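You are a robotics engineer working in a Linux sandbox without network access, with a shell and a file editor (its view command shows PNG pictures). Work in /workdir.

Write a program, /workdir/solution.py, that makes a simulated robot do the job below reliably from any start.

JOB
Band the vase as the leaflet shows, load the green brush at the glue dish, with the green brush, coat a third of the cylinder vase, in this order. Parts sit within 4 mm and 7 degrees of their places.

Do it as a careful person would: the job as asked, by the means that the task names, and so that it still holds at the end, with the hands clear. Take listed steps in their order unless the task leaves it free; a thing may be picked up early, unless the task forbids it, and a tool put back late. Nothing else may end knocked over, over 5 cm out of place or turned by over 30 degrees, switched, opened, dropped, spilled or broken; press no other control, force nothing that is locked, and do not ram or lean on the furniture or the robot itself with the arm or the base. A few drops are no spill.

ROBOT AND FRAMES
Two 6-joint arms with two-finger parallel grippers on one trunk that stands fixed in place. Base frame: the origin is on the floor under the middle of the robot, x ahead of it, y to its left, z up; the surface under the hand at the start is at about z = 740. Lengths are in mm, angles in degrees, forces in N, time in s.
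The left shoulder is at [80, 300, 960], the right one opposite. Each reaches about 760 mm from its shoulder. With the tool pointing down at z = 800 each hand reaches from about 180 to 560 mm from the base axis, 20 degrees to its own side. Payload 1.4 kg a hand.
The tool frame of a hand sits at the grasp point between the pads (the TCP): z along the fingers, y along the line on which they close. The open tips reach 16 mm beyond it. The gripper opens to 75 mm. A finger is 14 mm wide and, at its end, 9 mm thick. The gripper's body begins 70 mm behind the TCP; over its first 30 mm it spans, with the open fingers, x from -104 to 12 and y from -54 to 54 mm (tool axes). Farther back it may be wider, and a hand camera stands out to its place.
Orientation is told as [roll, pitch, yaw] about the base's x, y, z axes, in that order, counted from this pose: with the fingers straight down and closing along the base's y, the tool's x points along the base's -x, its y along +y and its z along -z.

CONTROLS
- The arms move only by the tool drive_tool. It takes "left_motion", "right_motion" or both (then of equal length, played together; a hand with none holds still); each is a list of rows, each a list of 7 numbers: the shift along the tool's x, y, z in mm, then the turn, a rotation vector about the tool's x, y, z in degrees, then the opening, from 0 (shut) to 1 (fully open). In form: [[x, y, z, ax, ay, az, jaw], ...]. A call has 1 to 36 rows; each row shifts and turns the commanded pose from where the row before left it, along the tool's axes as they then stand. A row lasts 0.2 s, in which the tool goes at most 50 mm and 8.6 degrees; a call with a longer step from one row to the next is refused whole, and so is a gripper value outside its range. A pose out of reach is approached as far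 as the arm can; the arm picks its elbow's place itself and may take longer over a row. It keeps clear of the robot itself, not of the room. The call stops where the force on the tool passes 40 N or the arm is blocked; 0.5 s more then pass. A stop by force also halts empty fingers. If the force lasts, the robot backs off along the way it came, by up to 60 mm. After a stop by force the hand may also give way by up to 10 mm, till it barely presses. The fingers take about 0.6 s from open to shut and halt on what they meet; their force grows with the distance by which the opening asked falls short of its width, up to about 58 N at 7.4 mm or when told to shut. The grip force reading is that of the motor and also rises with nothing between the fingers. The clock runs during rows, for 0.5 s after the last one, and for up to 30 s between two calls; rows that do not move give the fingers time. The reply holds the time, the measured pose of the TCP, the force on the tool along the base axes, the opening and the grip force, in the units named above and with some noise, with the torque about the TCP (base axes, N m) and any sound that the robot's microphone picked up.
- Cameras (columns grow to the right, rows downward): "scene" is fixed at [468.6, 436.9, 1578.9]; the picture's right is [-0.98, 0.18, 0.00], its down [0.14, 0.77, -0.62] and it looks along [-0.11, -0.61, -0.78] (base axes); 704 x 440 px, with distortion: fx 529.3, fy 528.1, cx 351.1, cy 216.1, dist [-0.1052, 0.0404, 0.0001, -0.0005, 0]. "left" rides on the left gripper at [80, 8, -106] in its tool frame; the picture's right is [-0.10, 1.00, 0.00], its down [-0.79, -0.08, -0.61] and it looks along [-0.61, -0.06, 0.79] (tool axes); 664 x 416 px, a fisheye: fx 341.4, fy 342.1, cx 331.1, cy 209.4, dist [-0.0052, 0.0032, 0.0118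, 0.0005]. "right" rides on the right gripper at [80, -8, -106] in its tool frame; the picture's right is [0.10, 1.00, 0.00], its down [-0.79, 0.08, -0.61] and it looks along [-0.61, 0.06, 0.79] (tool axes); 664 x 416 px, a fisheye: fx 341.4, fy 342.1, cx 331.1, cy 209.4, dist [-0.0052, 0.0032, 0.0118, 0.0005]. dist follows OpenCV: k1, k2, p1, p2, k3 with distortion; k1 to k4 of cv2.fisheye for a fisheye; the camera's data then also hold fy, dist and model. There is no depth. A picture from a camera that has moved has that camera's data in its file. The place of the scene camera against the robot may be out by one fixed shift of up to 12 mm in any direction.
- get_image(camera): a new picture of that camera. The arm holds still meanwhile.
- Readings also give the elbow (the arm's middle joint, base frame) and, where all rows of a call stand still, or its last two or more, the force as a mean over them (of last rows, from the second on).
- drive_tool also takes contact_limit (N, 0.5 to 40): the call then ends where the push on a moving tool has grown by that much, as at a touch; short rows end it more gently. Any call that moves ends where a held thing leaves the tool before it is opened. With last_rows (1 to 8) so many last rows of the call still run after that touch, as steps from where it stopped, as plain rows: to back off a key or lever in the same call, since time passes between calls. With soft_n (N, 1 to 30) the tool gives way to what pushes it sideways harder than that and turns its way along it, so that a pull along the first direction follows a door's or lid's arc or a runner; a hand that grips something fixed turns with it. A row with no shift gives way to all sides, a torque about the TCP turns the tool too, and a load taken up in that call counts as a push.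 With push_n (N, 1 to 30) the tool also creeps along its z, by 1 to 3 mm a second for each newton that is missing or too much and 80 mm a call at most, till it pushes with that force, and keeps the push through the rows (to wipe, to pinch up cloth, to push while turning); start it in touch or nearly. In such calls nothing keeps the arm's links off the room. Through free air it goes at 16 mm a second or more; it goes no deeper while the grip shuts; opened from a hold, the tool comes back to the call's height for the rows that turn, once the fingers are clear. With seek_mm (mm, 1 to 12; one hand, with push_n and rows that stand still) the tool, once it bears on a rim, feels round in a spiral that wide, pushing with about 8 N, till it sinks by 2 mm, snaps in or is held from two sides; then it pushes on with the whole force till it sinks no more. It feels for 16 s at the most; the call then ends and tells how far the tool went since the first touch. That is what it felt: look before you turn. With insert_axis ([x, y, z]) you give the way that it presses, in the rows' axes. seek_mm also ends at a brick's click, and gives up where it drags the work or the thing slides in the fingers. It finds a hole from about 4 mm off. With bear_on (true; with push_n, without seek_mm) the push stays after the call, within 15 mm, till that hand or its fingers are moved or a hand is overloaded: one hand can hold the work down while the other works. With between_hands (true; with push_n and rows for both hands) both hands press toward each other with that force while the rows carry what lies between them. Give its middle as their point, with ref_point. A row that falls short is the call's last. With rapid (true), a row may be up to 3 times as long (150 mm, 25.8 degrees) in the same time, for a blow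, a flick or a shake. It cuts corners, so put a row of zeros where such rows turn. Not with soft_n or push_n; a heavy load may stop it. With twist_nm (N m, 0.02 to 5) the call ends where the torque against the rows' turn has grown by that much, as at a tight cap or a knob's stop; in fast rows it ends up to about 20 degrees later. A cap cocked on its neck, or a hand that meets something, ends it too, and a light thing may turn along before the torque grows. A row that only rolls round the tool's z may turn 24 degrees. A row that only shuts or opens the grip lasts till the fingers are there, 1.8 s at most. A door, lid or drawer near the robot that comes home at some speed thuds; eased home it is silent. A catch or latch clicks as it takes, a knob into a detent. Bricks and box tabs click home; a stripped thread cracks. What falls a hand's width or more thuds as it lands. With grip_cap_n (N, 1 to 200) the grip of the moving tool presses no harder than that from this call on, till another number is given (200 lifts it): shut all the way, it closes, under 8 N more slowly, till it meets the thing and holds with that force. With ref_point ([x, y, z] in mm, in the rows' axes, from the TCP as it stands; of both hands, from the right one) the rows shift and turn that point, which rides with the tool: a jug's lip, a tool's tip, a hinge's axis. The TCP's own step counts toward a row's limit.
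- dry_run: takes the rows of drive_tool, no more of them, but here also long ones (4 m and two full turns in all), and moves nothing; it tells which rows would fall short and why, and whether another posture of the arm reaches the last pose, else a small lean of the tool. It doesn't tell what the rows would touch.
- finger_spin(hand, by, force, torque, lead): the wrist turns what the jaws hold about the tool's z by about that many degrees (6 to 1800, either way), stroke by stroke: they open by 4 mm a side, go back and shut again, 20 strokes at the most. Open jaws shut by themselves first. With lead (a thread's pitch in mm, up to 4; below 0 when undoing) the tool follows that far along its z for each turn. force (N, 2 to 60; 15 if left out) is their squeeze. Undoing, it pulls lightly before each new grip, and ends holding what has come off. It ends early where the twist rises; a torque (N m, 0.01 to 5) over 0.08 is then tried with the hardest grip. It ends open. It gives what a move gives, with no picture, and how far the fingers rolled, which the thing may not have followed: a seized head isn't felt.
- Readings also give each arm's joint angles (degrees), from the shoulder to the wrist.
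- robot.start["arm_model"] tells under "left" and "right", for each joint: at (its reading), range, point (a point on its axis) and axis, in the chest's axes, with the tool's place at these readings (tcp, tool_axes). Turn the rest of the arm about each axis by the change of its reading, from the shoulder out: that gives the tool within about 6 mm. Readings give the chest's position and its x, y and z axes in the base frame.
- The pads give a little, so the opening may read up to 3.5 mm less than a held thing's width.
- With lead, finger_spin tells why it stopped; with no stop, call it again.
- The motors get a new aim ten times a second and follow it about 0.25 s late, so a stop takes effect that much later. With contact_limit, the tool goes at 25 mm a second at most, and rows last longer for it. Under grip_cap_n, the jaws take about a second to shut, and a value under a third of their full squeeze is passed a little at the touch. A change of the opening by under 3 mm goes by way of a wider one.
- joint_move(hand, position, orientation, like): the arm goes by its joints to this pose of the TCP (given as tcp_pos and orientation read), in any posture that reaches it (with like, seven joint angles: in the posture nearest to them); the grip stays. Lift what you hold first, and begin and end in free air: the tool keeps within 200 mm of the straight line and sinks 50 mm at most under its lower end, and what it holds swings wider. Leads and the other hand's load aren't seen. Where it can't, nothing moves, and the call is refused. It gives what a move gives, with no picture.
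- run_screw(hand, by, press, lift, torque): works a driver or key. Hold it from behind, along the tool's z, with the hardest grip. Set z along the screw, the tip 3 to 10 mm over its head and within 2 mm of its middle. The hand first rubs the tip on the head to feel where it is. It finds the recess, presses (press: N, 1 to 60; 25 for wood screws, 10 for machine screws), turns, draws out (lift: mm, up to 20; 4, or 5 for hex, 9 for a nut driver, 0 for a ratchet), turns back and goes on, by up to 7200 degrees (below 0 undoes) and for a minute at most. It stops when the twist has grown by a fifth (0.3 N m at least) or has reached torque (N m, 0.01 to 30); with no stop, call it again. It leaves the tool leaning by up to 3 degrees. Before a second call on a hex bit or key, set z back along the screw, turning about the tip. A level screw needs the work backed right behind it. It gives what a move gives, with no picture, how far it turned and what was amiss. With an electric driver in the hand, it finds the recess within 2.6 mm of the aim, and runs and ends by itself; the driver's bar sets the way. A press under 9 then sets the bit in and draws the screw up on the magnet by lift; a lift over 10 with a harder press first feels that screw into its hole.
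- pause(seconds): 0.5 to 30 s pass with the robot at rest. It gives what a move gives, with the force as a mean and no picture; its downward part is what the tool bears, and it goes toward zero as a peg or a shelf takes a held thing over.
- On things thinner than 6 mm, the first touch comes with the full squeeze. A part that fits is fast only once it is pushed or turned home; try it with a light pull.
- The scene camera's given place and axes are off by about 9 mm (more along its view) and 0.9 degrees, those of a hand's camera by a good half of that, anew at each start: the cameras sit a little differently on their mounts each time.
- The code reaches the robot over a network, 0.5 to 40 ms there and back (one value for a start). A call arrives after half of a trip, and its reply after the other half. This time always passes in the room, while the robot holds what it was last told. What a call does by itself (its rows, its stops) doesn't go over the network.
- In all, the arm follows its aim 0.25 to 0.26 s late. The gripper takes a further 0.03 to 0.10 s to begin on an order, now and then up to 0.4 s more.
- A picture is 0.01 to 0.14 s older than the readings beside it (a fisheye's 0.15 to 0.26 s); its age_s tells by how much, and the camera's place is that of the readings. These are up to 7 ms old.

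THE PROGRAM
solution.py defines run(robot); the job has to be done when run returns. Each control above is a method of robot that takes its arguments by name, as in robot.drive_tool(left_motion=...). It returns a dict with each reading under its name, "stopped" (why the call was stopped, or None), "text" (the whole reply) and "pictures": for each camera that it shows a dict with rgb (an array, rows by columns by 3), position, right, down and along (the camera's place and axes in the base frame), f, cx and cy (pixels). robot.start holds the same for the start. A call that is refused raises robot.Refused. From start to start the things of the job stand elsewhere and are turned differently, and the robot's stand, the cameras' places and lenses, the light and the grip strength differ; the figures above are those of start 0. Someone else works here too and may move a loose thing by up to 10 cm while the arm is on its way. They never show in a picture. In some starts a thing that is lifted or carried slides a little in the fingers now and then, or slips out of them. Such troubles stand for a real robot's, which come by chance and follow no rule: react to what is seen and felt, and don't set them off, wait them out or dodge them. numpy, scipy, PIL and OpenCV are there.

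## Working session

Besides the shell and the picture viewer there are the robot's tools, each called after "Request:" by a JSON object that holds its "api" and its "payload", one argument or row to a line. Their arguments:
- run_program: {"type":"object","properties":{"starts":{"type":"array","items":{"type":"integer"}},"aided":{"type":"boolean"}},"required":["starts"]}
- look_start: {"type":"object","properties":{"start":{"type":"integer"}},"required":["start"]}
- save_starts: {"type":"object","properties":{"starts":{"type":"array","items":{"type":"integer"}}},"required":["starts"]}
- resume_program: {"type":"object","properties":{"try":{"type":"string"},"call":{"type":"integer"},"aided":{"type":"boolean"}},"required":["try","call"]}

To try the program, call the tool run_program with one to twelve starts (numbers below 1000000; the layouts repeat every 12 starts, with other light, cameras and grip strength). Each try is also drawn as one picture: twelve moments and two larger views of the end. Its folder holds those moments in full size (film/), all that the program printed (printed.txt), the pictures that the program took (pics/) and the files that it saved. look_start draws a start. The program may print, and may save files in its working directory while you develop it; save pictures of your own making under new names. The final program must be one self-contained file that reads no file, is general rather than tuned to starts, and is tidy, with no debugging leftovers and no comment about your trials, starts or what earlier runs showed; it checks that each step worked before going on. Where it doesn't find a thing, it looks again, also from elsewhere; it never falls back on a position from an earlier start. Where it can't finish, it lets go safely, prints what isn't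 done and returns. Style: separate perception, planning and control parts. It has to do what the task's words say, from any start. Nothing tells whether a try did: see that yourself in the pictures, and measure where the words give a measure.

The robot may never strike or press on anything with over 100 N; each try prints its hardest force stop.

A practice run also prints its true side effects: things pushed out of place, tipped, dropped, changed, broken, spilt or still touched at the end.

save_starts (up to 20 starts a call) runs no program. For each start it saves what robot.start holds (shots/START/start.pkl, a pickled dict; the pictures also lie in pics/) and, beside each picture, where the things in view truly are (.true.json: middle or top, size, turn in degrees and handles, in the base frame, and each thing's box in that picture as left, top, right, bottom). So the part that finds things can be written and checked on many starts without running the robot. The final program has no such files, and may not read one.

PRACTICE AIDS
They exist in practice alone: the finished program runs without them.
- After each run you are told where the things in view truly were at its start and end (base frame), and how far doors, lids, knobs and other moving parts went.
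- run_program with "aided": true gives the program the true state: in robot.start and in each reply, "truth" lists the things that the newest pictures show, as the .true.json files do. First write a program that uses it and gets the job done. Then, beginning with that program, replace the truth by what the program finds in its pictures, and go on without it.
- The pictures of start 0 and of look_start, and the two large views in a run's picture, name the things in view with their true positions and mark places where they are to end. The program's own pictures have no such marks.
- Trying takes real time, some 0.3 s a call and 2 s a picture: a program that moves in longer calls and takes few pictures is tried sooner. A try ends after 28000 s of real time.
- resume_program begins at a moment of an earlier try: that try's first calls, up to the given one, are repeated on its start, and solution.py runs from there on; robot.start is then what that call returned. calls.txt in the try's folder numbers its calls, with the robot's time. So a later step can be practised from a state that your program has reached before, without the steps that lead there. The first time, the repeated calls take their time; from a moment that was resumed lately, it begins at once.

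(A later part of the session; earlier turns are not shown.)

View /tmp/a.png

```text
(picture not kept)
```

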